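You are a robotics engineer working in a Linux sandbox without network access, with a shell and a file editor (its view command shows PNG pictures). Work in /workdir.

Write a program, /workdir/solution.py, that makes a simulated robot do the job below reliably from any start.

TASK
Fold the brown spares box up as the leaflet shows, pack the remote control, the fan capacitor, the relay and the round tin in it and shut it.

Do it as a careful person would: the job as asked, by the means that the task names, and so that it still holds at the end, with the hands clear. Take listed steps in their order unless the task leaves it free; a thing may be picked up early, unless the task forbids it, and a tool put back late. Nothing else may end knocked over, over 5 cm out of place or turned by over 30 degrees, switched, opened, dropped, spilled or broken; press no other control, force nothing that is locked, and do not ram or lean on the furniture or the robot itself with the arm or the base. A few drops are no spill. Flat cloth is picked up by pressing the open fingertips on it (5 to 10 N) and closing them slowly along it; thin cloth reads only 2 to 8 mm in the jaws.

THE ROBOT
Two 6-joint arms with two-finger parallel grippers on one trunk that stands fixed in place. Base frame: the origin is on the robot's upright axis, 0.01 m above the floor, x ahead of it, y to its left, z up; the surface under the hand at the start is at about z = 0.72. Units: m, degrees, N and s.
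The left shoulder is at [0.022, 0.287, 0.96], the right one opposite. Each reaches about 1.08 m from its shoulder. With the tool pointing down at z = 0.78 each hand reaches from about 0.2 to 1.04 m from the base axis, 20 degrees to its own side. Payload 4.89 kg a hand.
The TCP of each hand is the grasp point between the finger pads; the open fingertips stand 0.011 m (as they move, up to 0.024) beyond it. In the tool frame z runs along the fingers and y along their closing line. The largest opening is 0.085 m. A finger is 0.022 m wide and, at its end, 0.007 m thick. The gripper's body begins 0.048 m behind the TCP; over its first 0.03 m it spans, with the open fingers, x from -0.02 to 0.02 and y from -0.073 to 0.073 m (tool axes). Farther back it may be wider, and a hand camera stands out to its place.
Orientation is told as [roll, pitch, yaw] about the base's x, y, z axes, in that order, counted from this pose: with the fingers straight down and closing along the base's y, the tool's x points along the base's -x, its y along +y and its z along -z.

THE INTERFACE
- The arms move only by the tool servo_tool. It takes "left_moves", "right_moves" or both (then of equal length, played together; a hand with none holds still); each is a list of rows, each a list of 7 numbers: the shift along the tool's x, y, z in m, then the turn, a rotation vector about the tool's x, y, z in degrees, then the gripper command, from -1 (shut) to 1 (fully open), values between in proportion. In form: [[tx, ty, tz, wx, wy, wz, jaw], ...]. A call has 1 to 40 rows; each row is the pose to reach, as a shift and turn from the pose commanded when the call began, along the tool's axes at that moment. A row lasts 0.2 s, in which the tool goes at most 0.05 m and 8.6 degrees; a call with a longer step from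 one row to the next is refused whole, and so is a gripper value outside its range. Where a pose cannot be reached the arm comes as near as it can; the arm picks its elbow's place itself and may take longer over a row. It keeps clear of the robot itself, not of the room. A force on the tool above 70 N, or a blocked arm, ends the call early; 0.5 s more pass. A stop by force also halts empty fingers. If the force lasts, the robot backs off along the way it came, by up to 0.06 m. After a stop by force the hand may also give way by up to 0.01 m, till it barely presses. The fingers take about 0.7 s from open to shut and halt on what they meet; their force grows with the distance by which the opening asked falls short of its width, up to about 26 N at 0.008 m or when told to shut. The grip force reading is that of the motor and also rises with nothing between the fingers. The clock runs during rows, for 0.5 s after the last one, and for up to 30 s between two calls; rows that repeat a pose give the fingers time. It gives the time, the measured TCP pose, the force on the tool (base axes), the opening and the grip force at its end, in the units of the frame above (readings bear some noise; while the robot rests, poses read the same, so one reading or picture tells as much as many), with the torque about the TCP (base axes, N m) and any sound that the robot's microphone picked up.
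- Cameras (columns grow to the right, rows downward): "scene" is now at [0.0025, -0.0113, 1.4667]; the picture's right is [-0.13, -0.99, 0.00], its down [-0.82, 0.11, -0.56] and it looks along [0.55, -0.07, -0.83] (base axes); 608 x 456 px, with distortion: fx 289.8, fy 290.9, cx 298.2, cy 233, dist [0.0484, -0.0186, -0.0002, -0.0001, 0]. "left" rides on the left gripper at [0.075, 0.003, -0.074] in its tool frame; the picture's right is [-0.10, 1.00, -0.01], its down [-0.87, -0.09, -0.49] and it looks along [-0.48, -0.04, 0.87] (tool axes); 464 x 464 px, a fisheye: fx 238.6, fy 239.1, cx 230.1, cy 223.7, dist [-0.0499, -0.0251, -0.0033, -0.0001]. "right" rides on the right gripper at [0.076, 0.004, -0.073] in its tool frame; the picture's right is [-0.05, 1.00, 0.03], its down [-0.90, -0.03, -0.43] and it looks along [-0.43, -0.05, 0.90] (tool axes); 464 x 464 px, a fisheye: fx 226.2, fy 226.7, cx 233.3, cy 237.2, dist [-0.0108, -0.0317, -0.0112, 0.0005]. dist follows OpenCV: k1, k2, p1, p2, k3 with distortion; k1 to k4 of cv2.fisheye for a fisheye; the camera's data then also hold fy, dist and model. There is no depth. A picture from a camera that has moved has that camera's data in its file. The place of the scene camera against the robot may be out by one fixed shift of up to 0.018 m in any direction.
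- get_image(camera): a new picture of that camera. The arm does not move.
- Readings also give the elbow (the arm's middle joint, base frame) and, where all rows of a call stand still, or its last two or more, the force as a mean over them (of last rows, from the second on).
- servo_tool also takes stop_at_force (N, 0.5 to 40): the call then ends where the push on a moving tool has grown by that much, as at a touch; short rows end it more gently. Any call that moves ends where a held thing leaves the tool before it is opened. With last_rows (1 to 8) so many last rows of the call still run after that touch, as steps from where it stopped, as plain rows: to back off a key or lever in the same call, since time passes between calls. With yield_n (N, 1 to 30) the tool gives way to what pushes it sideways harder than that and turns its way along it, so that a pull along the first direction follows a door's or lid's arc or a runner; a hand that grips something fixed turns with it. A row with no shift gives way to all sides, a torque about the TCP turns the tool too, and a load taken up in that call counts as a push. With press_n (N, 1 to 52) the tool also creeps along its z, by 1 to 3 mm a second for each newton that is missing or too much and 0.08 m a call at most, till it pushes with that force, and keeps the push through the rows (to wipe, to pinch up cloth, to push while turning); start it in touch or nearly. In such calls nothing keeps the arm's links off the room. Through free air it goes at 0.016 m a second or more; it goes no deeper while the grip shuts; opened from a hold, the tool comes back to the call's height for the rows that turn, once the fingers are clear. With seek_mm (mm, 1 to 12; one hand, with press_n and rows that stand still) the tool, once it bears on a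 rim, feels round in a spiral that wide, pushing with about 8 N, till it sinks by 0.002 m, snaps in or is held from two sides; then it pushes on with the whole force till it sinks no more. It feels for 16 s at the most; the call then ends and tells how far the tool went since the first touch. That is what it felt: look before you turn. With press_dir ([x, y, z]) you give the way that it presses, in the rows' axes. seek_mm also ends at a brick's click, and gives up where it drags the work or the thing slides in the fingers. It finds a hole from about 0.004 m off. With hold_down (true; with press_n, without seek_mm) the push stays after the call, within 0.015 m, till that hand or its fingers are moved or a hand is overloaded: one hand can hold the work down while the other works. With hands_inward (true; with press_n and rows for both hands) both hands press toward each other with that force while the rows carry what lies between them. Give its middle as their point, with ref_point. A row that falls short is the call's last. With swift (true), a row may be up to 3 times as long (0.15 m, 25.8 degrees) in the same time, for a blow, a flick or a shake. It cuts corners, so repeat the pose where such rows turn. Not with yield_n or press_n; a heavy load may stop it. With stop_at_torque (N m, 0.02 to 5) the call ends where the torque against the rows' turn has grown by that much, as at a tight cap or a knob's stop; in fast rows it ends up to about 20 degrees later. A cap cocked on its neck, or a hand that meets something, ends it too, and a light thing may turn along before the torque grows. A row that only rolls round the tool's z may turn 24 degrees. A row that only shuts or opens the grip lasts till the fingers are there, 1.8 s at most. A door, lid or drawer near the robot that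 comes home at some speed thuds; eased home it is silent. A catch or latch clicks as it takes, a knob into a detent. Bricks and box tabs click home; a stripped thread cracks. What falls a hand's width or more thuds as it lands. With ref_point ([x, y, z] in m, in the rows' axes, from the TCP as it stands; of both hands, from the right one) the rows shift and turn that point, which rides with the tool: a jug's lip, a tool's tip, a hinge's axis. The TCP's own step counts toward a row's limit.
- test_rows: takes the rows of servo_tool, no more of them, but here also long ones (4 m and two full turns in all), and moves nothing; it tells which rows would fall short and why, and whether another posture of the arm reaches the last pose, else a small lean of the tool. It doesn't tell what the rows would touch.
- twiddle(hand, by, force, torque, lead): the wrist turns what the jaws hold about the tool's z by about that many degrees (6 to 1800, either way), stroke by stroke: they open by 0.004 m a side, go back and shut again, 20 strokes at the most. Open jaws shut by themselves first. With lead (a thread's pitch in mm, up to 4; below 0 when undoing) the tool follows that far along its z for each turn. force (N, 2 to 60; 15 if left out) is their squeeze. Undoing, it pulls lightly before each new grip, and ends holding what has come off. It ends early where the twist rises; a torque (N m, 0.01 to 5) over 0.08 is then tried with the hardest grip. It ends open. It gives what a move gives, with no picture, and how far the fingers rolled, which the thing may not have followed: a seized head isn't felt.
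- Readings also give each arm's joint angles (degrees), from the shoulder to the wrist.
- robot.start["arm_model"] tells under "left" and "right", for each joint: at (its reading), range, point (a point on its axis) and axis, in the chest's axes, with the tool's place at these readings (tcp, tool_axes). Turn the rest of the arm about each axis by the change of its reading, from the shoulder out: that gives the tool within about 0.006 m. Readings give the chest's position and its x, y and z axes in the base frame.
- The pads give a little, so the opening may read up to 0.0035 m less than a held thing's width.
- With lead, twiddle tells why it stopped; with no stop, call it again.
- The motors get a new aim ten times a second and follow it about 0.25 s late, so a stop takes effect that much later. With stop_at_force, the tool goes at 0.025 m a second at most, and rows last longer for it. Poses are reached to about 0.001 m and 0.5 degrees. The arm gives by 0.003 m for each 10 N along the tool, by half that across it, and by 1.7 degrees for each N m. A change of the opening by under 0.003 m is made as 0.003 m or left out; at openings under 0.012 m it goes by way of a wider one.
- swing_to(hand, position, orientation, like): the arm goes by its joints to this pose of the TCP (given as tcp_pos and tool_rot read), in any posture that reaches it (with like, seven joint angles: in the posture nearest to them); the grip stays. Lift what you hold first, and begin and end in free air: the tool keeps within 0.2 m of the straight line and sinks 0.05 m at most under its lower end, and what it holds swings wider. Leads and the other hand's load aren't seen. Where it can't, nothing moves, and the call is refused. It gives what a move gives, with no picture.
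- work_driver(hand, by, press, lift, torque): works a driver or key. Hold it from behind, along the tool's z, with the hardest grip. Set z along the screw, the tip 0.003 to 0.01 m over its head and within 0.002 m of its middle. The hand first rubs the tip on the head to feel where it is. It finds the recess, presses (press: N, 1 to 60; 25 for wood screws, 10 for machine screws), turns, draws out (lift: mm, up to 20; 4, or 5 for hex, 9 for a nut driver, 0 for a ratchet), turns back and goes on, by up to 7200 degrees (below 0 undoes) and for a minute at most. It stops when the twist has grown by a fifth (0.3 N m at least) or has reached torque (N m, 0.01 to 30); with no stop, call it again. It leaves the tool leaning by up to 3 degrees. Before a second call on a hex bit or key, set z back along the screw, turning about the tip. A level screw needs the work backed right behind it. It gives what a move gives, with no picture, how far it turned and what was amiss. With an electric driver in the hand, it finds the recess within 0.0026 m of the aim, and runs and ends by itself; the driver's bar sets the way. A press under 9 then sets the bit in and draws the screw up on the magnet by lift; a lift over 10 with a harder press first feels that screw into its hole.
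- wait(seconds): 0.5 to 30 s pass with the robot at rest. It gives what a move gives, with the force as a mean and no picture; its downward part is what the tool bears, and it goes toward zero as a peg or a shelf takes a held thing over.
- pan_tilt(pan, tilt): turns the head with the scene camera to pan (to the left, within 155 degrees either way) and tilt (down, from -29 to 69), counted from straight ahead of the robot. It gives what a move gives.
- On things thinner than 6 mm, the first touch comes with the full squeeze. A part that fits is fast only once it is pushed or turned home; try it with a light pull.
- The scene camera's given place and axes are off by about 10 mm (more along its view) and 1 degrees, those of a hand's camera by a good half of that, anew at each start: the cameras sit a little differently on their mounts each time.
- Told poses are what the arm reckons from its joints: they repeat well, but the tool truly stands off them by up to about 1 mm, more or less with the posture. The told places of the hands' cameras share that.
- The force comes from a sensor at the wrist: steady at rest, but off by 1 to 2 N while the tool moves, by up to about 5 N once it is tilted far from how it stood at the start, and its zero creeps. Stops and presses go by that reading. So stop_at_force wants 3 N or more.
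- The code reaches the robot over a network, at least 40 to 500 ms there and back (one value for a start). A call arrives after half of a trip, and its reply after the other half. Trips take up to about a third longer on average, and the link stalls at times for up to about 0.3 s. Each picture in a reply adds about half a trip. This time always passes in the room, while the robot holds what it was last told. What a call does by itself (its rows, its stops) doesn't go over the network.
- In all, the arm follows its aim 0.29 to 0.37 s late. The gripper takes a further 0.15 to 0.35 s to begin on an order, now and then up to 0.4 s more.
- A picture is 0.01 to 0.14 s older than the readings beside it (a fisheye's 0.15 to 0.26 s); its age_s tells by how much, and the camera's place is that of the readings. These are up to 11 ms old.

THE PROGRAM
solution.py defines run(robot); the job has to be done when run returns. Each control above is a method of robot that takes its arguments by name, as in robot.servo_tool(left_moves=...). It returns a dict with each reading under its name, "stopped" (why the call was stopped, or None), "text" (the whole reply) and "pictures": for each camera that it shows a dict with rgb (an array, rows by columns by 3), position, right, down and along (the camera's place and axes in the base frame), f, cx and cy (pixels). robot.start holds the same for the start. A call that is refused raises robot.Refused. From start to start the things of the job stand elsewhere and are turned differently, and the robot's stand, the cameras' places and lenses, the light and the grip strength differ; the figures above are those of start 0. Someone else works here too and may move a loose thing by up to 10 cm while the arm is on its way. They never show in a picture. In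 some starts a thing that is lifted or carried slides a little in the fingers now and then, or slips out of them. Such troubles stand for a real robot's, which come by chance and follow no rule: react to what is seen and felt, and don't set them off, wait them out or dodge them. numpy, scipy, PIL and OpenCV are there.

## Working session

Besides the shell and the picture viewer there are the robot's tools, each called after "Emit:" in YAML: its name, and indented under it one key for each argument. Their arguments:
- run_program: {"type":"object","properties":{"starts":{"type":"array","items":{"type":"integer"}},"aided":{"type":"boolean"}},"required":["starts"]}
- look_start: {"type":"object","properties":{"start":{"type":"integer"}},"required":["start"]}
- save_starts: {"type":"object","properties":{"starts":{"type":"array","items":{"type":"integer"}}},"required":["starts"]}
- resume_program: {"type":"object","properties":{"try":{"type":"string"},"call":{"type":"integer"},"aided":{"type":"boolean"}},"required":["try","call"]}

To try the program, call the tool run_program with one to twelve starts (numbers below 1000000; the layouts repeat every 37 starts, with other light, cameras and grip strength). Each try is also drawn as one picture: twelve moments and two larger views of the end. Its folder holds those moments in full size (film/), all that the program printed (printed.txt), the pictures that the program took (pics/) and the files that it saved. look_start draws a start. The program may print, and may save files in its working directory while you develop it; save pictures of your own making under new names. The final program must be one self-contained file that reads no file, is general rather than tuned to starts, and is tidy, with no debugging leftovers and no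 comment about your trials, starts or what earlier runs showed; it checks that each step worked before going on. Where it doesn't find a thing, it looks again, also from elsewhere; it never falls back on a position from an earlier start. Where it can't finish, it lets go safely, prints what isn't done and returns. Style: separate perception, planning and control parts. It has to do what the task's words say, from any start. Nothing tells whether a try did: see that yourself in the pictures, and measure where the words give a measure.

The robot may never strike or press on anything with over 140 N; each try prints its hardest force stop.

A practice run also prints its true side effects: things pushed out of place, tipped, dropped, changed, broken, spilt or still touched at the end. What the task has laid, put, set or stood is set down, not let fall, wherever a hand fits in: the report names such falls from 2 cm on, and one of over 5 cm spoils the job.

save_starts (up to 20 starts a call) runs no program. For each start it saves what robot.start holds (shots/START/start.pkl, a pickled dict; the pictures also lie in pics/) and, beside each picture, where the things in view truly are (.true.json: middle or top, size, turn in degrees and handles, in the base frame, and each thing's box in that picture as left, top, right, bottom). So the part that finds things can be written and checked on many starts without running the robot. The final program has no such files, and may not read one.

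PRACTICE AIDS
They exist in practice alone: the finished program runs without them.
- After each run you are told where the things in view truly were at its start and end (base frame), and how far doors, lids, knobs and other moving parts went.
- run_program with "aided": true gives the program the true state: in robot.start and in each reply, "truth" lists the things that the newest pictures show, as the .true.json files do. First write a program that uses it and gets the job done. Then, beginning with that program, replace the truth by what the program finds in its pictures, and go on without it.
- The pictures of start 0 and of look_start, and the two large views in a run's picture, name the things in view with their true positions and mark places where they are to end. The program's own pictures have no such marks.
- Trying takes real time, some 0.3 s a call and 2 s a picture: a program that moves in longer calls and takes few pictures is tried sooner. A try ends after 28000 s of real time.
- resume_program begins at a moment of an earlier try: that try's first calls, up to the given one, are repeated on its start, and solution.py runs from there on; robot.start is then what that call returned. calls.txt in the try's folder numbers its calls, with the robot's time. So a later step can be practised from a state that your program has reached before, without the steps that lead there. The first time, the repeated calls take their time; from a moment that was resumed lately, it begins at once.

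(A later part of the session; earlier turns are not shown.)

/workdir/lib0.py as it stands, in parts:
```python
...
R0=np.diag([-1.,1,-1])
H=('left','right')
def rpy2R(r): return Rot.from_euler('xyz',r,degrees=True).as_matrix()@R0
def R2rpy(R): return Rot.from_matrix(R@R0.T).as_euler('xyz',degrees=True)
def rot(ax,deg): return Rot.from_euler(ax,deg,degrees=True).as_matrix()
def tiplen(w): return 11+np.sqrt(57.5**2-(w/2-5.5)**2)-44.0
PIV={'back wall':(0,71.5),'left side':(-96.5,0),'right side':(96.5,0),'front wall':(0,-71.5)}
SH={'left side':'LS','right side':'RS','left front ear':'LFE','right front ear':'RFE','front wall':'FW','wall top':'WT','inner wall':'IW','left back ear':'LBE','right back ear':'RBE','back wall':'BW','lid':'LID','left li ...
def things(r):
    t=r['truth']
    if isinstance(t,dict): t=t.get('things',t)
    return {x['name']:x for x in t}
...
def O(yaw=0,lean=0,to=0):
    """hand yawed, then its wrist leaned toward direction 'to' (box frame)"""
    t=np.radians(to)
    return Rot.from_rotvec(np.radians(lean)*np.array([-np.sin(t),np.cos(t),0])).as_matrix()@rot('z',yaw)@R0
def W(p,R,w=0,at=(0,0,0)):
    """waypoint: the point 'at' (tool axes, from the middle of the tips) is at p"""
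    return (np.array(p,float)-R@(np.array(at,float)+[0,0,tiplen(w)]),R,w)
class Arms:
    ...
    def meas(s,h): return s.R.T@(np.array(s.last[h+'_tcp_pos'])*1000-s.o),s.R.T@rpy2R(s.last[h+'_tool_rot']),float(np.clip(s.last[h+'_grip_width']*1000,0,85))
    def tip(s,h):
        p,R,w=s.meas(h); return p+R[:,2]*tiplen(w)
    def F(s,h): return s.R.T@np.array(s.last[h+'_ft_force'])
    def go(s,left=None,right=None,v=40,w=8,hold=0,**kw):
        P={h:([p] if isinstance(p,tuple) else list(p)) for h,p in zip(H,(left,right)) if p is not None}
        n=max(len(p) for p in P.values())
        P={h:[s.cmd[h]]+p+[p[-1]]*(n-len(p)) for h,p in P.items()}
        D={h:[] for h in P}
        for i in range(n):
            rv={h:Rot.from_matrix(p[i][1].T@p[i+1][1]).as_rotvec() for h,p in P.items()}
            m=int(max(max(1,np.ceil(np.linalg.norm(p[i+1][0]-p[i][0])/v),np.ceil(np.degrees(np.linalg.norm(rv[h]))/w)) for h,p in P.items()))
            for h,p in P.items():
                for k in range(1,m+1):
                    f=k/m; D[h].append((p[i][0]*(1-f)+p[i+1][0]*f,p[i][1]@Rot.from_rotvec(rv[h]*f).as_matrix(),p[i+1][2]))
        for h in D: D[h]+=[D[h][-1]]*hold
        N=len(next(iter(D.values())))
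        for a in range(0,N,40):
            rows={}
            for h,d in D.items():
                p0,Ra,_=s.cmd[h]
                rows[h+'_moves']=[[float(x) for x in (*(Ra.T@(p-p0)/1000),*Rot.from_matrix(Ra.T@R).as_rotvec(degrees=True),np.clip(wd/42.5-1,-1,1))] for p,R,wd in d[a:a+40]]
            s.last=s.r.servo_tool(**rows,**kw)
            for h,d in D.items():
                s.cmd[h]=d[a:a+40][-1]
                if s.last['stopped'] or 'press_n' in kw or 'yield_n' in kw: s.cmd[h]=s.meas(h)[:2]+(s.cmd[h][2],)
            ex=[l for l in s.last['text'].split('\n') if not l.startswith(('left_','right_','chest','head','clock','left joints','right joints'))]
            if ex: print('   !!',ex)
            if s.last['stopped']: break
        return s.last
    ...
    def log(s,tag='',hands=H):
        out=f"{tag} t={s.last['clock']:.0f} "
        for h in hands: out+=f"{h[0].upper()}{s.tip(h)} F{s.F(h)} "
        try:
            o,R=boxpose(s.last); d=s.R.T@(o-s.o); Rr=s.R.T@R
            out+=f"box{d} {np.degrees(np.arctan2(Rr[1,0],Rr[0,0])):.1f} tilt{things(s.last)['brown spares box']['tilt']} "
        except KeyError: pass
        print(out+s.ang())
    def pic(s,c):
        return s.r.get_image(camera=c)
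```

Emit:
run_program:
  starts: [26]
  aided: true

```text
start 26: the program ran to its end; ended at 70 s after 31 calls; force stops 1, the hardest at 78 N; side effects: spares box is still touched; picture: runs/005_start26/film.png
truly, at the start (base frame, m): brown spares box middle [0.527, 0.258, 0.733], turned -8.0 degrees; remote control middle [0.662, -0.234, 0.745], turned 153.0 degrees; brown spares box inside top [0.527, 0.26, 0.735], turned -8.0 degrees; fan capacitor middle [0.614, -0.138, 0.745], turned -26.0 degrees; relay middle [0.597, -0.21, 0.747], turned 162.0 degrees; round tin middle [0.566, -0.252, 0.744], turned -146.0 degrees; brown spares box right front ear middle [0.636, 0.145, 0.733], turned to -0.0 degrees (shut 90.0, open 0.0); brown spares box front wall middle [0.514, 0.161, 0.733], turned to -0.0 degrees (shut 90.0, open 0.0); blue picking tray middle [0.621, -0.207, 0.737], turned -30.0 degrees; brown spares box wall top middle [0.51, 0.131, 0.733], turned to -0.0 degrees (shut 90.0, open 0.0); brown spares box right side middle [0.649, 0.242, 0.733], turned to 0.0 degrees (shut 90.0, open 0.0); brown spares box inner wall middle [0.506, 0.102, 0.733], turned to -0.0 degrees (shut 90.0, open 0.0); box leaflet middle [0.835, 0.298, 0.864], turned -88.0 degrees; brown spares box right back ear middle [0.662, 0.338, 0.733], turned to 0.0 degrees (shut 90.0, open 0.0); brown spares box back wall middle [0.54, 0.355, 0.733], turned to -0.0 degrees (shut 90.0, open 0.0); brown spares box left front ear middle [0.392, 0.178, 0.733], turned to -0.0 degrees (shut 90.0, open 0.0)
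truly, at the end (base frame, m): brown spares box middle [0.53, 0.258, 0.733], turned -8.0 degrees; brown spares box inside top [0.53, 0.26, 0.735], turned -8.0 degrees; fan capacitor middle [0.614, -0.138, 0.745], turned -26.0 degrees; brown spares box left side middle [0.408, 0.275, 0.733], turned to 0.4 degrees (shut 90.0, open 0.0); brown spares box front wall middle [0.516, 0.161, 0.733], turned to -0.0 degrees (shut 90.0, open 0.0); brown spares box right side middle [0.652, 0.241, 0.733], turned to 0.0 degrees (shut 90.0, open 0.0); brown spares box wall top middle [0.512, 0.131, 0.733], turned to -0.0 degrees (shut 90.0, open 0.0); brown spares box left front ear middle [0.395, 0.178, 0.733], turned to 0.0 degrees (shut 90.0, open 0.0); brown spares box left back ear middle [0.421, 0.371, 0.733], turned to 0.0 degrees (shut 90.0, open 0.0); brown spares box right front ear middle [0.638, 0.145, 0.733], turned to 0.0 degrees (shut 90.0, open 0.0); brown spares box inner wall middle [0.508, 0.102, 0.733], turned to 0.0 degrees (shut 90.0, open 0.0); brown spares box back wall middle [0.543, 0.355, 0.733], turned to -0.0 degrees (shut 90.0, open 0.0); brown spares box right back ear middle [0.665, 0.338, 0.733], turned to 0.0 degrees (shut 90.0, open 0.0); brown spares box left lid wing middle [0.445, 0.466, 0.733], turned to 0.0 degrees (shut 90.0, open 0.0); brown spares box lid middle [0.556, 0.447, 0.733], turned to 0.0 degrees (shut 90.0, open 0.0); brown spares box right lid wing middle [0.667, 0.435, 0.733], turned to 0.0 degrees (shut 90.0, open 0.0)
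truly, parts that move: brown spares box right front ear turns from 90 (shut) to 0 (open) degrees: -0 at the start, -0 to -0 on the way, 0 at the end; brown spares box front wall turns from 90 (shut) to 0 (open) degrees: -0 at the start, -0 to -0 on the way, -0 at the end; brown spares box wall top turns from 90 (shut) to 0 (open) degrees: -0 at the start, -0 to -0 on the way, -0 at the end; brown spares box right side turns from 90 (shut) to 0 (open) degrees: 0 at the start, 0 to 0 on the way, 0 at the end; brown spares box inner wall turns from 90 (shut) to 0 (open) degrees: -0 at the start, -0 to -0 on the way, 0 at the end; brown spares box right back ear turns from 90 (shut) to 0 (open) degrees: 0 at the start, 0 to 0 on the way, 0 at the end; brown spares box back wall turns from 90 (shut) to 0 (open) degrees: -0 at the start, -0 to -0 on the way, -0 at the end; brown spares box left front ear turns from 90 (shut) to 0 (open) degrees: -0 at the start, -0 to -0 on the way, 0 at the end
0 
   !! ['stops so far: 1, the hardest at 78 N']
arc20 t=22 L[-156.1    0.2   16.9] F[-0.1  0.5  0.3] R[ 29.3 -20.2   8.4] F[ 2.1 -1.9  0.5] box[2.5 0.3 0. ] 0.2 tilt0 
   !! ['stops so far: 1, the hardest at 78 N']
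arc30 t=24 L[-151.5   -0.2   23.2] F[-0.5  0.4  0.1] R[ 29.3 -20.2   8.4] F[ 2.  -1.9  0.5] box[2.5 0.3 0. ] 0.2 tilt0 
   !! ['stops so far: 1, the hardest at 78 N']
arc45 t=26 L[-143.8    0.3   31.2] F[-0.8 -0.   0.4] R[ 29.3 -20.2   8.3] F[ 1.9 -1.8  0.3] box[2.5 0.3 0. ] 0.2 tilt0 
   !! ['stops so far: 1, the hardest at 78 N']
arc60 t=29 L[-132.5    0.3   36.4] F[-0.2  0.1  0.2] R[ 29.3 -20.2   8.3] F[ 1.8 -1.9  0.4] box[2.5 0.3 0. ] 0.2 tilt0 
   !! ['stops so far: 1, the hardest at 78 N']
x-110 t=30 L[-120.5    0.5   34.2] F[-0.5  0.8  0.4] R[ 29.2 -20.2   8.3] F[ 1.6 -1.9  0.1] box[2.5 0.3 0. ] 0.2 tilt0 
   !! ['stops so far: 1, the hardest at 78 N']
x-98 t=32 L[-107.9    0.8   34.4] F[0.1 0.8 1.1] R[ 29.2 -20.2   8.3] F[ 1.8 -1.9  0.4] box[2.5 0.3 0. ] 0.2 tilt0 
   !! ['stops so far: 1, the hardest at 78 N']
x-130 t=34 L[-140.5   -0.1   34.7] F[0.3 0.7 0.9] R[ 29.3 -20.2   8.3] F[ 1.7 -1.9  0.4] box[2.5 0.3 0. ] 0.2 tilt0 
   !! ['stops so far: 1, the hardest at 78 N']
x-90 t=37 L[-100.7    0.6   34.9] F[-0.3  0.2  1.4] R[ 29.3 -20.2   8.3] F[ 1.7 -2.1  0.3] box[2.5 0.3 0. ] 0.2 tilt0 
   !! ['stops so far: 1, the hardest at 78 N']
x-130 t=40 L[-139.9    0.5   35.1] F[-0.1  0.5  0.1] R[ 29.3 -20.2   8.3] F[ 1.8 -2.1  0.5] box[2.5 0.3 0. ] 0.2 tilt0 
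   !! ['stops so far: 1, the hardest at 78 N']
x-80 t=43 L[-90.2   0.6  34.7] F[-0.3  0.2  0.6] R[ 29.2 -20.2   8.3] F[ 1.8 -1.9  0.2] box[2.5 0.3 0. ] 0.2 tilt0 
   !! ['stops so far: 1, the hardest at 78 N']
x-130 t=46 L[-139.9    0.6   35.1] F[0.2 0.2 0.3] R[ 29.3 -20.2   8.3] F[ 1.8 -1.8  0.3] box[2.5 0.3 0. ] 0.2 tilt0 
   !! ['stops so far: 1, the hardest at 78 N']
x-70 t=49 L[-80.5   0.4  34.9] F[-0.7 -0.4  1. ] R[ 29.3 -20.2   8.3] F[ 1.8 -2.   0.2] box[2.5 0.3 0. ] 0.2 tilt0 
   !! ['stops so far: 1, the hardest at 78 N']
x-130 t=53 L[-140.4    0.1   35.1] F[0.5 0.2 0.5] R[ 29.3 -20.2   8.3] F[ 1.9 -2.   0.3] box[2.5 0.3 0. ] 0.2 tilt0 
wait t=58 L[-140.3   -0.    35.2] F[0.6 0.2 0.5] R[ 29.3 -20.2   8.3] F[ 2.1 -1.8  0.1] box[2.5 0.3 0. ] 0.2 tilt0 
wait t=64 L[-140.3   -0.    35.1] F[0.6 0.4 0.5] R[ 29.3 -20.2   8.3] F[ 2.  -2.   0.5] box[2.5 0.3 0. ] 0.2 tilt0 
wait t=69 L[-140.3   -0.    35.1] F[0.5 0.3 0.7] R[ 29.3 -20.2   8.3] F[ 1.9 -2.1  0.2] box[2.5 0.3 0. ] 0.2 tilt0
```

```bash
cd /workdir; head -22 runs/005_start26/printed.txt | cut -c1-400; ls runs/005_start26
```

```text
<class 'list'> ['brown spares box', 'remote control', 'brown spares box inside', 'fan capacitor', 'relay', 'round tin', 'brown spares box right front ear', 'brown spares box front wall', 'blue picking tray', 'brown spares box wall top', 'brown spares box right side', 'brown spares box inner wall', 'box leaflet', 'brown spares box right back ear', 'brown spares box back wall', 'brown spares box lef
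above t=4 L[-170.1   -0.2   80.3] F[0.3 0.5 0.9] R[ 30.6 -20.5  79.8] F[ 1.6 -1.7 -0.4] box[-0.1 -0.1  0. ] 0.1 tilt0 
above t=6 L[-170.7   -0.5   10.3] F[ 0.4 -0.1  0.4] R[ 29.  -19.9  17.1] F[ 1.8 -1.6 -0.1] box[-0.1 -0.1  0. ] 0.1 tilt0 
   !! ["stopped in row 1 (right hand): the force on the tool changed by as much as was asked; the commanded pose now lies on the row's line, as far along as the tool got"]
touchR t=8 L[-170.7   -0.5   10.3] F[-0.  -0.7  0.6] R[ 29.3 -20.1   8. ] F[ 2.  -2.   2.6] box[ 0.3 -0.   0. ] 0.2 tilt0 
   !! ['stops so far: 1, the hardest at 78 N', 'stopped in row 1 (left hand): the force on the tool passed its limit at 78 N (the readings are from after the stop); the commanded pose is now the measured one']
touchL t=9 L[-171.6   -0.8   -0.3] F[ 0.2 -0.2  0.7] R[ 29.  -20.2   8.4] F[ 1.4 -1.4  0.6] box[ 0.3 -0.   0. ] 0.2 tilt0 
   !! ['stops so far: 1, the hardest at 78 N']
upL t=10 L[-169.7    0.6    0.9] F[-0.7  0.2  0.7] R[ 29.1 -20.2   8.3] F[ 1.4 -1.7  0.7] box[ 0.3 -0.   0. ] 0.2 tilt0 
['brown spares box', 'remote control', 'brown spares box inside', 'fan capacitor', 'relay', 'round tin', 'brown spares box left side', 'brown spares box front wall', 'brown spares box right side', 'brown spares box wall top', 'brown spares box left back ear', 'brown spares box left front ear', 'brown spares box right front ear', 'brown spares box inner wall', 'brown spares box back wall', 'brown s
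   !! ['stops so far: 1, the hardest at 78 N']
edge t=12 L[-162.    -0.1    0.9] F[-0.6  0.3  0. ] R[ 29.1 -20.2   8.3] F[ 1.6 -1.9  0.5] box[ 0.3 -0.   0. ] 0.2 tilt0 
   !! ['stops so far: 1, the hardest at 78 N']
edge t=13 L[-160.7    0.3    0.8] F[-1.7  0.6  1.1] R[ 29.4 -20.2   8.4] F[ 2.7 -1.9  0.5] box[0.9 0.1 0. ] 0.1 tilt0 
   !! ['stops so far: 1, the hardest at 78 N']
edge t=14 L[-159.7    0.7    0.3] F[-1.5  0.6  0.8] R[ 29.3 -20.2   8.3] F[ 2.2 -2.   0.3] box[1.9 0.2 0. ] 0.1 tilt0 
   !! ['stops so far: 1, the hardest at 78 N']
edge t=16 L[-158.8    0.7    0.3] F[-1.8  0.7  1.1] R[ 29.4 -20.2   8.4] F[ 2.4 -2.   0.4] box[2.5 0.3 0. ] 0.2 tilt0 
   !! ['stops so far: 1, the hardest at 78 N']
arc5 t=17 L[-159.1    0.8    5.4] F[-0.1 -0.1  0.4] R[ 29.3 -20.2   8.3] F[ 2.1 -1.8  0.5] box[2.5 0.3 0. ] 0.2 tilt0 
   !! ['stops so far: 1, the hardest at 78 N']
arc10 t=19 L[-158.2    1.     9.7] F[-0.4  0.   0. ] R[ 29.3 -20.2   8.3] F[ 1.9 -2.1  0.4] box[2.5 0.3 0. ] 0.2 tilt0 
calls.txt
film
film.png
pics
printed.txt
solution.py
```

```bash
cd /workdir; python3 - <<'E'
s=open('lib0.py').read()
s=s.replace("H=('left','right')\n","H=('left','right')\nimport time\nT0=time.time()\ndef print(*a):\n    open('log.txt','a').write(' '.join(str(x) for x in a)+'\\n')\n")
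s=s.replace("'left joints','right joints'))]","'left joints','right joints','stops so far'))]")
s=s.replace("t={s.last['clock']:.0f} ","t={s.last['clock']:.0f}/{time.time()-T0:.0f} ")
open('lib0.py','w').write(s)
E
cat lib0.py > solution.py; cat >> solution.py <<'E'
def run(robot):
    A=Arms(robot)
    RH=O(90,30,-60)
    LH=O(0)
    A.go(W((-170,0,80),LH),W((30,-20,80),RH))
    A.go(W((-170,0,4),LH),W((30,-20,11),RH)); A.log('above')
    A.go(None,A.cmd['right'],press_n=15,hold_down=True,hold=4); A.log('pressR')
    A.go(W((-170,0,-3),LH),stop_at_force=4,v=0.4); A.log('touchL')
    A.go(W((-170,0,1),LH)); A.log('upL')
    r=A.pic('left')
    for x in (-152,-150,-149,-148.5):
        A.go(W((x,0,0.9),LH,at=(-11,0,0)),v=2,hold=2); A.log('edge')
    for a in (2,5,10,15,20,30,45,60):
        t=np.radians(a); r=52
        A.go(W((-96.5-r*np.cos(t),0,0.9+r*np.sin(t)-max(0,a-15)*0.2),LH,at=(-11,0,0)),v=2,hold=2); A.log('arc%d'%a)
    A.pic('scene')
    for x in (-110,-140,-98,-140,-90,-130,-80,-130,-70,-130):
        A.go(W((x,0,35),LH,at=(-11,0,0)),v=5,hold=2); A.log('x%d'%x)
    for k in range(3):
        A.last=robot.wait(seconds=5); A.log('wait')
    A.pic('scene')
E
```

```text
(no output)
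```

Emit:
run_program:
  starts: [26]
  aided: true

```text
start 26: the program ran to its end; ended at 77 s after 33 calls; force stops 0; side effects: spares box is still touched; picture: runs/006_start26/film.png
truly, at the start (base frame, m): brown spares box middle [0.527, 0.258, 0.733], turned -8.0 degrees; remote control middle [0.662, -0.234, 0.745], turned 153.0 degrees; brown spares box inside top [0.527, 0.26, 0.735], turned -8.0 degrees; fan capacitor middle [0.614, -0.138, 0.745], turned -26.0 degrees; relay middle [0.597, -0.21, 0.747], turned 162.0 degrees; round tin middle [0.566, -0.252, 0.744], turned -146.0 degrees; brown spares box right front ear middle [0.636, 0.145, 0.733], turned to -0.0 degrees (shut 90.0, open 0.0); brown spares box front wall middle [0.514, 0.161, 0.733], turned to -0.0 degrees (shut 90.0, open 0.0); blue picking tray middle [0.621, -0.207, 0.737], turned -30.0 degrees; brown spares box wall top middle [0.51, 0.131, 0.733], turned to -0.0 degrees (shut 90.0, open 0.0); brown spares box right side middle [0.649, 0.242, 0.733], turned to 0.0 degrees (shut 90.0, open 0.0); brown spares box inner wall middle [0.506, 0.102, 0.733], turned to -0.0 degrees (shut 90.0, open 0.0); box leaflet middle [0.835, 0.298, 0.864], turned -88.0 degrees; brown spares box right back ear middle [0.662, 0.338, 0.733], turned to 0.0 degrees (shut 90.0, open 0.0); brown spares box back wall middle [0.54, 0.355, 0.733], turned to -0.0 degrees (shut 90.0, open 0.0); brown spares box left front ear middle [0.392, 0.178, 0.733], turned to -0.0 degrees (shut 90.0, open 0.0)
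truly, at the end (base frame, m): brown spares box middle [0.527, 0.262, 0.733], turned -8.0 degrees; remote control middle [0.662, -0.234, 0.745], turned 153.0 degrees; brown spares box inside top [0.528, 0.263, 0.735], turned -8.0 degrees; fan capacitor middle [0.614, -0.138, 0.745], turned -26.0 degrees; brown spares box left side middle [0.405, 0.278, 0.734], turned to 0.6 degrees (shut 90.0, open 0.0); brown spares box front wall middle [0.514, 0.164, 0.733], turned to 0.0 degrees (shut 90.0, open 0.0); brown spares box right side middle [0.649, 0.245, 0.733], turned to 0.0 degrees (shut 90.0, open 0.0); brown spares box wall top middle [0.51, 0.135, 0.733], turned to -0.0 degrees (shut 90.0, open 0.0); brown spares box left front ear middle [0.392, 0.182, 0.734], turned to 0.0 degrees (shut 90.0, open 0.0); brown spares box right front ear middle [0.636, 0.149, 0.733], turned to -0.0 degrees (shut 90.0, open 0.0); brown spares box left back ear middle [0.419, 0.375, 0.734], turned to 0.0 degrees (shut 90.0, open 0.0); brown spares box inner wall middle [0.506, 0.106, 0.733], turned to -0.0 degrees (shut 90.0, open 0.0); brown spares box back wall middle [0.541, 0.359, 0.733], turned to 0.0 degrees (shut 90.0, open 0.0); brown spares box right back ear middle [0.662, 0.342, 0.733], turned to 0.0 degrees (shut 90.0, open 0.0); brown spares box left lid wing middle [0.442, 0.469, 0.733], turned to 0.0 degrees (shut 90.0, open 0.0); brown spares box lid middle [0.553, 0.451, 0.733], turned to -0.0 degrees (shut 90.0, open 0.0)
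truly, parts that move: brown spares box right front ear turns from 90 (shut) to 0 (open) degrees: -0 at the start, -0 to -0 on the way, -0 at the end; brown spares box front wall turns from 90 (shut) to 0 (open) degrees: -0 at the start, -0 to -0 on the way, 0 at the end; brown spares box wall top turns from 90 (shut) to 0 (open) degrees: -0 at the start, -0 to -0 on the way, -0 at the end; brown spares box right side turns from 90 (shut) to 0 (open) degrees: 0 at the start, 0 to 0 on the way, 0 at the end; brown spares box inner wall turns from 90 (shut) to 0 (open) degrees: -0 at the start, -0 to -0 on the way, -0 at the end; brown spares box right back ear turns from 90 (shut) to 0 (open) degrees: 0 at the start, 0 to 0 on the way, 0 at the end; brown spares box back wall turns from 90 (shut) to 0 (open) degrees: -0 at the start, -0 to -0 on the way, 0 at the end; brown spares box left front ear turns from 90 (shut) to 0 (open) degrees: -0 at the start, -0 to -0 on the way, 0 at the end
```

```bash
cd /workdir; cat > L <<'E'
#!/bin/bash
d=$(ls -d runs/* | sort -V | tail -${1:-1} | head -1); echo $d; cat $(find $d -name log.txt) | cut -c1-${2:-330}
E
chmod +x L; ./L
```

```text
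runs/006_start26
above t=6/5 L[-170.3   -0.8    4.4] F[-0.5 -0.2  0.4] R[ 30.8 -20.7  11.9] F[ 2.2 -1.7  0.6] box[-0.1 -0.1  0. ] 0.1 tilt0 
pressR t=7/9 L[-170.7   -0.7    4.3] F[0.1 0.  0.4] R[ 29.1 -16.4   7.6] F[ 2.6 -6.9 10.9] box[-0.5  2.9  0. ] 0.1 tilt0 
   !! ["stopped in row 15 (left hand): the force on the tool changed by as much as was asked; the commanded pose now lies on the row's line, as far along as the tool got"]
touchL t=11/14 L[-169.9   -0.3   -0.3] F[-0.2  0.3  0.5] R[ 29.2 -16.3   7.6] F[ 1.9 -7.3 13.3] box[-0.3  2.9  0. ] 0.2 tilt0 
upL t=12/16 L[-170.4    0.5    0.8] F[-0.4  0.6  0.2] R[ 29.2 -16.3   7.6] F[ 2.  -7.1 13.2] box[-0.3  2.9  0. ] 0.2 tilt0 
edge t=14/19 L[-163.4    0.4    1.1] F[-0.6  0.3  0.1] R[ 29.2 -16.2   7.6] F[ 1.8 -7.1 13.4] box[-0.3  2.9  0. ] 0.2 tilt0 
edge t=15/22 L[-161.9   -0.1    0.3] F[-2.   0.6  0.5] R[ 29.2 -16.2   7.6] F[ 1.9 -6.9 13.3] box[-0.3  2.9  0. ] 0.2 tilt0 
edge t=16/25 L[-161.7    0.     0.3] F[-3.5  0.4  0.4] R[ 29.4 -16.1   7.6] F[ 2.1 -6.5 13.3] box[-0.1  2.9  0. ] 0.2 tilt0 
edge t=18/28 L[-161.7    0.1    0.3] F[-5.6  0.4  1.4] R[ 29.4 -16.1   7.6] F[ 2.4 -6.  13.1] box[-0.1  2.9  0. ] 0.2 tilt0 
arc2 t=19/31 L[-161.4   -0.     1.9] F[-5.   0.8 -0.2] R[ 29.5 -16.    7.6] F[ 2.9 -6.2 13. ] box[-0.1  2.9  0. ] 0.2 tilt0 LS=2
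arc5 t=20/34 L[-161.1    0.4    4.6] F[-4.9  0.4 -0.3] R[ 29.6 -15.9   7.6] F[ 2.7 -5.5 12.9] box[0.1 3.  0. ] 0.2 tilt0 LS=5
arc10 t=22/37 L[-158.9   -0.3    9.3] F[-0.3  0.1  0.2] R[ 29.6 -15.8   7.6] F[ 4.  -6.1 12.9] box[0.1 3.  0. ] 0.2 tilt0 LS=1
arc15 t=24/40 L[-158.3   -0.1   13.8] F[ 0.1 -0.1  0.7] R[ 29.5 -16.1   7.5] F[ 4.1 -6.3 12.8] box[0.1 3.  0. ] 0.2 tilt0 LS=1
arc20 t=25/42 L[-156.2    0.    17.2] F[-0.9  0.7 -0.2] R[ 29.4 -16.1   7.5] F[ 4.1 -6.1 13. ] box[0.1 3.  0. ] 0.2 tilt0 LS=1
arc30 t=27/45 L[-152.5    0.6   23.3] F[-0.7  0.4  0.2] R[ 29.4 -16.1   7.5] F[ 4.  -6.  12.7] box[0.1 3.  0. ] 0.2 tilt0 LS=1
arc45 t=29/48 L[-144.1    0.5   31.4] F[-0.1 -0.1  0. ] R[ 29.4 -16.1   7.5] F[ 3.8 -5.8 13. ] box[0.1 3.  0. ] 0.2 tilt0 LS=1
arc60 t=31/52 L[-133.7   -0.1   36.9] F[-0.1  0.4  0.3] R[ 29.4 -16.    7.5] F[ 3.9 -5.8 12.9] box[0.1 3.  0. ] 0.2 tilt0 LS=1
x-110 t=33/55 L[-121.3   -0.1   35.1] F[-0.1  0.8  1.2] R[ 29.4 -16.    7.5] F[ 3.6 -5.9 12.7] box[0.1 3.  0. ] 0.2 tilt0 LS=1
x-140 t=35/58 L[-151.1   -0.5   34.6] F[0.3 0.1 0.6] R[ 29.4 -16.    7.5] F[ 3.9 -5.5 12.9] box[0.1 3.  0. ] 0.2 tilt0 LS=1
x-98 t=38/63 L[-109.4    0.1   34.5] F[-0.6  0.1  0.5] R[ 29.4 -15.9   7.5] F[ 3.6 -5.7 12.9] box[0.1 3.2 0. ] 0.2 tilt0 LS=1
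x-140 t=41/67 L[-151.3    0.2   34.6] F[0.2 0.1 0.6] R[ 29.4 -15.9   7.5] F[ 3.8 -5.4 13. ] box[0.  3.4 0. ] -0.0 tilt0 LS=1
x-90 t=44/72 L[-101.1   -0.1   34.8] F[-0.6  0.3  0.2] R[ 29.3 -15.8   7.5] F[ 3.9 -5.6 12.8] box[0.  3.6 0. ] -0.0 tilt0 LS=1
x-130 t=47/76 L[-140.7    0.4   34.9] F[-0.1  0.5  0.4] R[ 29.3 -15.8   7.5] F[ 3.9 -5.4 12.8] box[-0.   3.8  0. ] 0.2 tilt0 LS=1
x-80 t=50/81 L[-91.5  -0.1  34.8] F[-0.6  0.3  0.7] R[ 29.3 -15.8   7.5] F[ 3.7 -5.2 12.8] box[-0.2  3.9  0. ] 0.2 tilt0 LS=1
x-130 t=53/86 L[-141.1    0.3   34.1] F[ 0.1  0.6 -0.3] R[ 29.3 -15.7   7.5] F[ 3.7 -5.2 13. ] box[-0.2  3.9  0. ] 0.2 tilt0 LS=1
x-70 t=56/91 L[-81.2  -0.2  34.8] F[-0.2  0.4  0.3] R[ 29.3 -15.6   7.5] F[ 3.8 -4.9 12.6] box[-0.2  3.9  0. ] 0.2 tilt0 LS=1
x-130 t=60/97 L[-141.1   -0.1   35.1] F[0.5 0.4 0.6] R[ 29.3 -15.6   7.5] F[ 3.8 -4.9 13.1] box[-0.2  3.9  0. ] 0.2 tilt0 LS=1
wait t=65/105 L[-141.    -0.1   35.2] F[0.4 0.3 0.8] R[ 29.2 -15.6   7.5] F[ 3.7 -4.8 12.7] box[-0.2  3.9  0. ] 0.2 tilt0 LS=1
wait t=71/113 L[-141.    -0.1   35.2] F[0.6 0.5 0.6] R[ 29.1 -15.4   7.5] F[ 3.3 -4.7 12.9] box[-0.2  3.9  0. ] 0.2 tilt0 LS=1
wait t=76/121 L[-141.    -0.1   35.1] F[0.5 0.3 0.8] R[ 29.1 -15.4   7.5] F[ 3.3 -4.5 12.8] box[-0.2  3.9  0. ] 0.2 tilt0 LS=1
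```

```bash
cd /workdir; cat lib0.py > solution.py; cat >> solution.py <<'E'
def run(robot):
    A=Arms(robot)
    RH=O(90,30,-60)
    LH=O(0)
    A.go(W((-170,0,80),LH),W((30,-20,80),RH))
    A.go(W((-170,0,4),LH),W((30,-20,11),RH)); A.log('above')
    A.go(None,W((30,-20,2.5),RH),v=1,hold=1); A.log('pressR')
    r=A.pic('left')
    for lean,r,z0,angs in ((0,51,0.0,(2,4,6,8,10,12,14,17,20,25,30)),(0,51,0.0,None)):
        A.go(W((-154,0,4),LH,at=(-11,0,0)))
        A.go([W((-152,0,z0),LH,at=(-11,0,0)),W((-96.5-r,0,z0),LH,at=(-11,0,0))],v=1,hold=1); A.log('edge')
        def wp(a):
            t=np.radians(a)
            return W((-96.5-r*np.cos(t),0,z0+r*np.sin(t)),LH,at=(-11,0,0))
        if angs:
            for a in angs:
                A.go(wp(a),v=2); A.log('arc%d'%a)
                if a>8 and things(A.last)['brown spares box left side']['now']<4: break
            A.go(W((-165,0,A.tip('left')[2]),LH,at=(-11,0,0)));A.log('back')
        else:
            A.go([wp(a) for a in range(3,46,3)]); A.log('arc')
    A.pic('scene')
    if things(A.last)['brown spares box left side']['now']<20: return
    for x in (-125,-110,-140,-98,-140,-90,-130,-80,-130,-70,-130):
        A.go(W((x,0,30),LH,at=(-11,0,0)),v=8,hold=1); A.log('x%d'%x)
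    for k in range(2):
        A.last=robot.wait(seconds=5); A.log('wait')
    A.pic('scene')
E
```

```text
(no output)
```

Emit:
run_program:
  starts: [26]
  aided: true

```text
start 26: the program ran to its end; ended at 25 s after 16 calls; force stops 0; side effects: spares box is still touched; picture: runs/007_start26/film.png
truly, at the start (base frame, m): brown spares box middle [0.527, 0.258, 0.733], turned -8.0 degrees; remote control middle [0.662, -0.234, 0.745], turned 153.0 degrees; brown spares box inside top [0.527, 0.26, 0.735], turned -8.0 degrees; fan capacitor middle [0.614, -0.138, 0.745], turned -26.0 degrees; relay middle [0.597, -0.21, 0.747], turned 162.0 degrees; round tin middle [0.566, -0.252, 0.744], turned -146.0 degrees; brown spares box right front ear middle [0.636, 0.145, 0.733], turned to -0.0 degrees (shut 90.0, open 0.0); brown spares box front wall middle [0.514, 0.161, 0.733], turned to -0.0 degrees (shut 90.0, open 0.0); blue picking tray middle [0.621, -0.207, 0.737], turned -30.0 degrees; brown spares box wall top middle [0.51, 0.131, 0.733], turned to -0.0 degrees (shut 90.0, open 0.0); brown spares box right side middle [0.649, 0.242, 0.733], turned to 0.0 degrees (shut 90.0, open 0.0); brown spares box inner wall middle [0.506, 0.102, 0.733], turned to -0.0 degrees (shut 90.0, open 0.0); box leaflet middle [0.835, 0.298, 0.864], turned -88.0 degrees; brown spares box right back ear middle [0.662, 0.338, 0.733], turned to 0.0 degrees (shut 90.0, open 0.0); brown spares box back wall middle [0.54, 0.355, 0.733], turned to -0.0 degrees (shut 90.0, open 0.0); brown spares box left front ear middle [0.392, 0.178, 0.733], turned to -0.0 degrees (shut 90.0, open 0.0)
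truly, at the end (base frame, m): brown spares box middle [0.529, 0.258, 0.733], turned -8.0 degrees; remote control middle [0.662, -0.234, 0.745], turned 153.0 degrees; brown spares box inside top [0.529, 0.26, 0.735], turned -8.0 degrees; fan capacitor middle [0.614, -0.138, 0.745], turned -26.0 degrees; brown spares box left side middle [0.407, 0.275, 0.733], turned to 0.3 degrees (shut 90.0, open 0.0); brown spares box front wall middle [0.515, 0.161, 0.733], turned to 0.0 degrees (shut 90.0, open 0.0); brown spares box right side middle [0.651, 0.241, 0.733], turned to 0.0 degrees (shut 90.0, open 0.0); brown spares box wall top middle [0.511, 0.131, 0.733], turned to -0.0 degrees (shut 90.0, open 0.0); brown spares box right front ear middle [0.637, 0.145, 0.733], turned to 0.0 degrees (shut 90.0, open 0.0); brown spares box left front ear middle [0.393, 0.178, 0.733], turned to 0.0 degrees (shut 90.0, open 0.0); brown spares box left back ear middle [0.42, 0.372, 0.733], turned to 0.0 degrees (shut 90.0, open 0.0); brown spares box inner wall middle [0.507, 0.102, 0.733], turned to -0.0 degrees (shut 90.0, open 0.0); brown spares box back wall middle [0.542, 0.355, 0.733], turned to 0.0 degrees (shut 90.0, open 0.0); brown spares box right back ear middle [0.664, 0.338, 0.733], turned to 0.0 degrees (shut 90.0, open 0.0); brown spares box left lid wing middle [0.445, 0.466, 0.733], turned to 0.0 degrees (shut 90.0, open 0.0); brown spares box lid middle [0.555, 0.448, 0.733], turned to -0.0 degrees (shut 90.0, open 0.0)
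truly, parts that move: brown spares box right front ear turns from 90 (shut) to 0 (open) degrees: -0 at the start, -0 to -0 on the way, 0 at the end; brown spares box front wall turns from 90 (shut) to 0 (open) degrees: -0 at the start, -0 to -0 on the way, 0 at the end; brown spares box wall top turns from 90 (shut) to 0 (open) degrees: -0 at the start, -0 to -0 on the way, -0 at the end; brown spares box right side turns from 90 (shut) to 0 (open) degrees: 0 at the start, 0 to 0 on the way, 0 at the end; brown spares box inner wall turns from 90 (shut) to 0 (open) degrees: -0 at the start, -0 to -0 on the way, -0 at the end; brown spares box right back ear turns from 90 (shut) to 0 (open) degrees: 0 at the start, 0 to 0 on the way, 0 at the end; brown spares box back wall turns from 90 (shut) to 0 (open) degrees: -0 at the start, -0 to -0 on the way, 0 at the end; brown spares box left front ear turns from 90 (shut) to 0 (open) degrees: -0 at the start, -0 to -0 on the way, 0 at the end
```

```bash
cd /workdir; ./L
```

```text
runs/007_start26
above t=6/5 L[-170.3   -0.8    4.4] F[-0.5 -0.2  0.4] R[ 30.8 -20.7  11.9] F[ 2.2 -1.7  0.6] box[-0.1 -0.1  0. ] 0.1 tilt0 
pressR t=8/9 L[-170.8   -0.7    4.3] F[ 0.2 -0.2  0.2] R[ 30.9 -20.6   7.5] F[-0.3 -3.4  9.8] box[-0.1 -0.1  0. ] 0.1 tilt0 
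edge t=12/16 L[-160.    -0.3   -0.2] F[-5.1  2.1  0.7] R[ 31.8 -20.9   7.6] F[ 2.5 -2.9  9.2] box[1.3 0.1 0. ] 0.2 tilt0 
arc2 t=13/18 L[-160.    -0.1    1.6] F[-3.5  0.5  0. ] R[ 31.8 -20.9   7.6] F[ 2.4 -2.8  9.2] box[1.3 0.1 0. ] 0.2 tilt0 LS=2
arc4 t=14/20 L[-159.9   -0.3    3.5] F[-3.   0.1 -0.4] R[ 31.8 -20.9   7.6] F[ 2.5 -2.9  9. ] box[1.3 0.1 0. ] 0.2 tilt0 LS=3
arc6 t=15/21 L[-158.    -0.     5.8] F[-0.3  0.2  0.8] R[ 31.9 -20.9   7.6] F[ 2.6 -2.8  9.1] box[1.3 0.1 0. ] 0.2 tilt0 LS=1
arc8 t=16/23 L[-158.3   -0.     7.8] F[-0.7  0.2  0. ] R[ 31.8 -20.9   7.6] F[ 2.2 -3.   9.4] box[1.3 0.1 0. ] 0.2 tilt0 LS=1
arc10 t=16/24 L[-158.6   -0.3    9. ] F[-0.4  0.4  0.4] R[ 31.8 -20.9   7.6] F[ 2.6 -2.9  9.1] box[1.3 0.1 0. ] 0.2 tilt0 LS=1
back t=17/25 L[-176.3   -0.2    9.3] F[-0.7  0.4  0.7] R[ 31.9 -20.9   7.6] F[ 2.7 -2.8  8.9] box[1.3 0.1 0. ] 0.2 tilt0 LS=1
edge t=21/31 L[-160.2   -0.5    0.3] F[-3.7 -0.4  1.5] R[ 31.8 -20.9   7.6] F[ 2.7 -2.9  9.3] box[1.3 0.1 0. ] 0.2 tilt0 LS=1
arc t=24/36 L[-143.5   -0.1   36.6] F[-0.7  0.6  0.1] R[ 32.  -20.7   7.6] F[ 3.  -2.3  9. ] box[1.7 0.2 0. ] 0.0 tilt0 
```

```bash
cd /workdir; cat lib0.py > solution.py; cat >> solution.py <<'E'
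def run(robot):
    A=Arms(robot)
    RH=O(90,35,-60)
    LH=O(90,5,180)
    A.go(W((-120,0,80),LH,40),W((50,-30,80),RH))
    A.go(W((-120,0,20),LH,40),W((50,-30,12),RH)); A.log('above')
    A.go(None,W((50,-30,-2),RH),v=1,hold=1); A.log('pressR')
    r=A.pic('left')
    LS=lambda:things(A.last)['brown spares box left side']['now']
    for name,LH,w,at,r in (('back',O(90),0,(0,-7.5,0),50.5),('pad',O(90,5,180),60,(0,30,0),50.5)):
        print(name)
        z0=0.5
        A.go(W((-156,0,14),LH,w,at=at),hold=3)
        A.go(W((-155,0,4),LH,w,at=at)); print(A.last['left_grip_width'])
        A.go([W((-153,0,z0),LH,w,at=at),W((-96.5-r,0,z0),LH,w,at=at)],v=1,hold=1); A.log('edge')
        def wp(a):
            t=np.radians(a)
            return W((-96.5-r*np.cos(t),0,z0+r*np.sin(t)),LH,w,at=at)
        for a in (2,4,6,8,10,13,16,20,25,30,40):
            A.go(wp(a),v=2); A.log('arc%d'%a)
            if a>5 and LS()<3: break
        if LS()>20: break
        A.go(W((-165,0,A.tip('left')[2]),LH,w,at=at));A.log('back')
    A.pic('scene');A.pic('left')
E
```

```text
(no output)
```

Emit:
run_program:
  starts: [26]
  aided: true

```text
start 26: the program ran to its end; ended at 27 s after 20 calls; force stops 0; side effects: spares box is still touched; picture: runs/008_start26/film.png
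truly, at the start (base frame, m): brown spares box middle [0.527, 0.258, 0.733], turned -8.0 degrees; remote control middle [0.662, -0.234, 0.745], turned 153.0 degrees; brown spares box inside top [0.527, 0.26, 0.735], turned -8.0 degrees; fan capacitor middle [0.614, -0.138, 0.745], turned -26.0 degrees; relay middle [0.597, -0.21, 0.747], turned 162.0 degrees; round tin middle [0.566, -0.252, 0.744], turned -146.0 degrees; brown spares box right front ear middle [0.636, 0.145, 0.733], turned to -0.0 degrees (shut 90.0, open 0.0); brown spares box front wall middle [0.514, 0.161, 0.733], turned to -0.0 degrees (shut 90.0, open 0.0); blue picking tray middle [0.621, -0.207, 0.737], turned -30.0 degrees; brown spares box wall top middle [0.51, 0.131, 0.733], turned to -0.0 degrees (shut 90.0, open 0.0); brown spares box right side middle [0.649, 0.242, 0.733], turned to 0.0 degrees (shut 90.0, open 0.0); brown spares box inner wall middle [0.506, 0.102, 0.733], turned to -0.0 degrees (shut 90.0, open 0.0); box leaflet middle [0.835, 0.298, 0.864], turned -88.0 degrees; brown spares box right back ear middle [0.662, 0.338, 0.733], turned to 0.0 degrees (shut 90.0, open 0.0); brown spares box back wall middle [0.54, 0.355, 0.733], turned to -0.0 degrees (shut 90.0, open 0.0); brown spares box left front ear middle [0.392, 0.178, 0.733], turned to -0.0 degrees (shut 90.0, open 0.0)
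truly, at the end (base frame, m): brown spares box middle [0.527, 0.258, 0.733], turned -8.0 degrees; brown spares box inside top [0.528, 0.26, 0.735], turned -8.0 degrees; fan capacitor middle [0.614, -0.138, 0.745], turned -26.0 degrees; brown spares box left side middle [0.405, 0.275, 0.733], turned to -0.0 degrees (shut 90.0, open 0.0); brown spares box right side middle [0.649, 0.242, 0.733], turned to 0.0 degrees (shut 90.0, open 0.0); brown spares box front wall middle [0.514, 0.161, 0.733], turned to 0.0 degrees (shut 90.0, open 0.0); brown spares box right front ear middle [0.636, 0.145, 0.733], turned to 0.0 degrees (shut 90.0, open 0.0); brown spares box left front ear middle [0.392, 0.178, 0.733], turned to 0.0 degrees (shut 90.0, open 0.0); brown spares box left back ear middle [0.418, 0.371, 0.733], turned to 0.0 degrees (shut 90.0, open 0.0); brown spares box wall top middle [0.51, 0.131, 0.733], turned to -0.0 degrees (shut 90.0, open 0.0); brown spares box inner wall middle [0.506, 0.102, 0.733], turned to -0.0 degrees (shut 90.0, open 0.0); brown spares box back wall middle [0.54, 0.356, 0.733], turned to 0.0 degrees (shut 90.0, open 0.0); brown spares box right back ear middle [0.662, 0.338, 0.733], turned to 0.0 degrees (shut 90.0, open 0.0); brown spares box left lid wing middle [0.442, 0.466, 0.733], turned to -0.0 degrees (shut 90.0, open 0.0); brown spares box lid middle [0.553, 0.448, 0.733], turned to -0.0 degrees (shut 90.0, open 0.0); brown spares box right lid wing middle [0.664, 0.436, 0.733], turned to 0.0 degrees (shut 90.0, open 0.0)
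truly, parts that move: brown spares box right front ear turns from 90 (shut) to 0 (open) degrees: -0 at the start, -0 to -0 on the way, 0 at the end; brown spares box front wall turns from 90 (shut) to 0 (open) degrees: -0 at the start, -0 to -0 on the way, 0 at the end; brown spares box wall top turns from 90 (shut) to 0 (open) degrees: -0 at the start, -0 to -0 on the way, -0 at the end; brown spares box right side turns from 90 (shut) to 0 (open) degrees: 0 at the start, 0 to 0 on the way, 0 at the end; brown spares box inner wall turns from 90 (shut) to 0 (open) degrees: -0 at the start, -0 to -0 on the way, -0 at the end; brown spares box right back ear turns from 90 (shut) to 0 (open) degrees: 0 at the start, 0 to 0 on the way, 0 at the end; brown spares box back wall turns from 90 (shut) to 0 (open) degrees: -0 at the start, -0 to -0 on the way, 0 at the end; brown spares box left front ear turns from 90 (shut) to 0 (open) degrees: -0 at the start, -0 to -0 on the way, 0 at the end
```

```bash
cd /workdir; ./L
```

```text
runs/008_start26
above t=5/4 L[-120.6   -0.7   20.5] F[-0.1  0.7  1.3] R[ 49.5 -29.5  12.2] F[ 2.5 -2.   0. ] box[-0.1 -0.1  0. ] 0.1 tilt0 
pressR t=8/9 L[-120.6   -0.5   20.3] F[-0.2  0.7  1.3] R[ 50.  -30.1   8.1] F[-2.4 -5.7 21.2] box[ 0.1 -0.   0. ] 0.2 tilt0 
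back
0.0
edge t=14/19 L[-155.4   -0.5    1.7] F[-1.9  0.2  3.5] R[ 50.  -30.    8.1] F[-1.9 -5.1 21.3] box[ 0.3 -0.   0. ] 0.2 tilt0 
arc2 t=15/21 L[-154.4   -0.7    2.7] F[-0.3  0.4  0.3] R[ 50.  -30.    8.1] F[-2.3 -5.3 21.6] box[ 0.3 -0.   0. ] 0.2 tilt0 
arc4 t=16/22 L[-154.9   -0.8    4.3] F[-0.2  0.2  0.6] R[ 50.  -30.    8.2] F[-1.8 -5.2 21. ] box[ 0.3 -0.   0. ] 0.2 tilt0 
arc6 t=17/24 L[-154.4   -0.9    7. ] F[-0.2  0.3  0.3] R[ 50.1 -30.    8.2] F[-2.5 -5.5 21.4] box[ 0.3 -0.   0. ] 0.2 tilt0 
back t=18/25 L[-172.7   -0.     7.3] F[ 0.7 -0.1  0.4] R[ 50.1 -30.    8.1] F[-2.  -5.2 20.7] box[ 0.3 -0.   0. ] 0.2 tilt0 
pad
0.0608
edge t=23/34 L[-118.    -0.7    5.1] F[-2.6 -0.1  4. ] R[ 50.2 -30.    8.2] F[-1.4 -4.8 21. ] box[ 0.3 -0.   0. ] 0.2 tilt0 
arc2 t=24/36 L[-116.8   -0.7    5.7] F[-0.   0.1  2.4] R[ 50.2 -30.    8.2] F[-1.9 -4.9 21.3] box[ 0.3 -0.   0. ] 0.2 tilt0 
arc4 t=25/37 L[-117.7   -0.7    6.8] F[-0.4  0.5  0.6] R[ 50.2 -29.9   8.2] F[-1.7 -4.7 21. ] box[ 0.3 -0.   0. ] 0.2 tilt0 
arc6 t=26/39 L[-117.9   -0.9    9. ] F[-0.9  0.4  0.9] R[ 50.2 -29.9   8.2] F[-1.7 -4.9 20.8] box[ 0.3 -0.   0. ] 0.2 tilt0 
back t=27/40 L[-135.1   -0.1   12.7] F[0.  0.  0.6] R[ 50.2 -29.8   8.1] F[-1.5 -4.5 20.8] box[ 0.3 -0.   0. ] 0.2 tilt0 
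```

```bash
cd /workdir; cat lib0.py > solution.py; cat >> solution.py <<'E'
def run(robot):
    A=Arms(robot)
    # pictures of the right hand from the left camera
    A.go(W((0,-60,200),O(0),0),W((0,-260,200),O(0),0))
    LH=O(-90,62,90)
    for yaw,w in ((0,0),(90,0),(90,40)):
        A.go(W((0,-200,200),LH,85),W((0,-260,135),O(yaw),w),hold=3); A.log('pic'); A.pic('left')
    A.go(W((0,50,250),O(0),0),W((-40,-260,60),O(0),0))
    for yaw,to,hw in ((-90,-90,11),(0,-90,7.5)):
        for lean in (0,8,16,30,45,60):
            R=O(yaw,lean,to); z=hw*np.sin(np.radians(lean))
            A.go(None,[W((-40,-260,z+12),R),W((-40,-260,z+2),R)])
            A.go(None,W((-40,-260,z*0.6-2),R),v=1,hold=1)
            p,Rm,w=A.meas('right')
            print(yaw,lean,round(np.degrees(np.arccos(-Rm[2,2])),1),np.round(A.tip('right')[2],2),A.F('right'),A.last['right_torque'],w)
        A.go(None,W((-40,-260,60),R))
E
```

```text
(no output)
```

Emit:
run_program:
  starts: [26]
  aided: true

```text
start 26: the program ran to its end; ended at 61 s after 34 calls; force stops 0; side effects: none; picture: runs/009_start26/film.png
truly, at the start (base frame, m): brown spares box middle [0.527, 0.258, 0.733], turned -8.0 degrees; remote control middle [0.662, -0.234, 0.745], turned 153.0 degrees; brown spares box inside top [0.527, 0.26, 0.735], turned -8.0 degrees; fan capacitor middle [0.614, -0.138, 0.745], turned -26.0 degrees; relay middle [0.597, -0.21, 0.747], turned 162.0 degrees; round tin middle [0.566, -0.252, 0.744], turned -146.0 degrees; brown spares box right front ear middle [0.636, 0.145, 0.733], turned to -0.0 degrees (shut 90.0, open 0.0); brown spares box front wall middle [0.514, 0.161, 0.733], turned to -0.0 degrees (shut 90.0, open 0.0); blue picking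 tray middle [0.621, -0.207, 0.737], turned -30.0 degrees; brown spares box wall top middle [0.51, 0.131, 0.733], turned to -0.0 degrees (shut 90.0, open 0.0); brown spares box right side middle [0.649, 0.242, 0.733], turned to 0.0 degrees (shut 90.0, open 0.0); brown spares box inner wall middle [0.506, 0.102, 0.733], turned to -0.0 degrees (shut 90.0, open 0.0); box leaflet middle [0.835, 0.298, 0.864], turned -88.0 degrees; brown spares box right back ear middle [0.662, 0.338, 0.733], turned to 0.0 degrees (shut 90.0, open 0.0); brown spares box back wall middle [0.54, 0.355, 0.733], turned to -0.0 degrees (shut 90.0, open 0.0); brown spares box left front ear middle [0.392, 0.178, 0.733], turned to -0.0 degrees (shut 90.0, open 0.0)
truly, at the end (base frame, m): brown spares box middle [0.527, 0.258, 0.733], turned -8.0 degrees; remote control middle [0.662, -0.234, 0.745], turned 153.0 degrees; brown spares box inside top [0.527, 0.26, 0.735], turned -8.0 degrees; fan capacitor middle [0.614, -0.138, 0.745], turned -26.0 degrees; relay middle [0.597, -0.21, 0.747], turned 162.0 degrees; round tin middle [0.566, -0.252, 0.744], turned -146.0 degrees; brown spares box inner wall middle [0.506, 0.102, 0.733], turned to -0.0 degrees (shut 90.0, open 0.0); brown spares box wall top middle [0.51, 0.131, 0.733], turned to -0.0 degrees (shut 90.0, open 0.0); brown spares box front wall middle [0.514, 0.161, 0.733], turned to -0.0 degrees (shut 90.0, open 0.0); brown spares box left front ear middle [0.392, 0.178, 0.733], turned to -0.0 degrees (shut 90.0, open 0.0); brown spares box right front ear middle [0.636, 0.145, 0.733], turned to -0.0 degrees (shut 90.0, open 0.0); blue picking tray middle [0.621, -0.207, 0.737], turned -30.0 degrees; brown spares box back wall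 middle [0.54, 0.355, 0.733], turned to -0.0 degrees (shut 90.0, open 0.0); brown spares box left side middle [0.405, 0.275, 0.733], turned to 0.0 degrees (shut 90.0, open 0.0); brown spares box right back ear middle [0.662, 0.338, 0.733], turned to 0.0 degrees (shut 90.0, open 0.0); brown spares box right side middle [0.649, 0.242, 0.733], turned to 0.0 degrees (shut 90.0, open 0.0)
truly, parts that move: brown spares box right front ear turns from 90 (shut) to 0 (open) degrees: -0 at the start, -0 to -0 on the way, -0 at the end; brown spares box front wall turns from 90 (shut) to 0 (open) degrees: -0 at the start, -0 to -0 on the way, -0 at the end; brown spares box wall top turns from 90 (shut) to 0 (open) degrees: -0 at the start, -0 to -0 on the way, -0 at the end; brown spares box right side turns from 90 (shut) to 0 (open) degrees: 0 at the start, 0 to 0 on the way, 0 at the end; brown spares box inner wall turns from 90 (shut) to 0 (open) degrees: -0 at the start, -0 to -0 on the way, -0 at the end; brown spares box right back ear turns from 90 (shut) to 0 (open) degrees: 0 at the start, 0 to 0 on the way, 0 at the end; brown spares box back wall turns from 90 (shut) to 0 (open) degrees: -0 at the start, -0 to -0 on the way, -0 at the end; brown spares box left front ear turns from 90 (shut) to 0 (open) degrees: -0 at the start, -0 to -0 on the way, -0 at the end
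```

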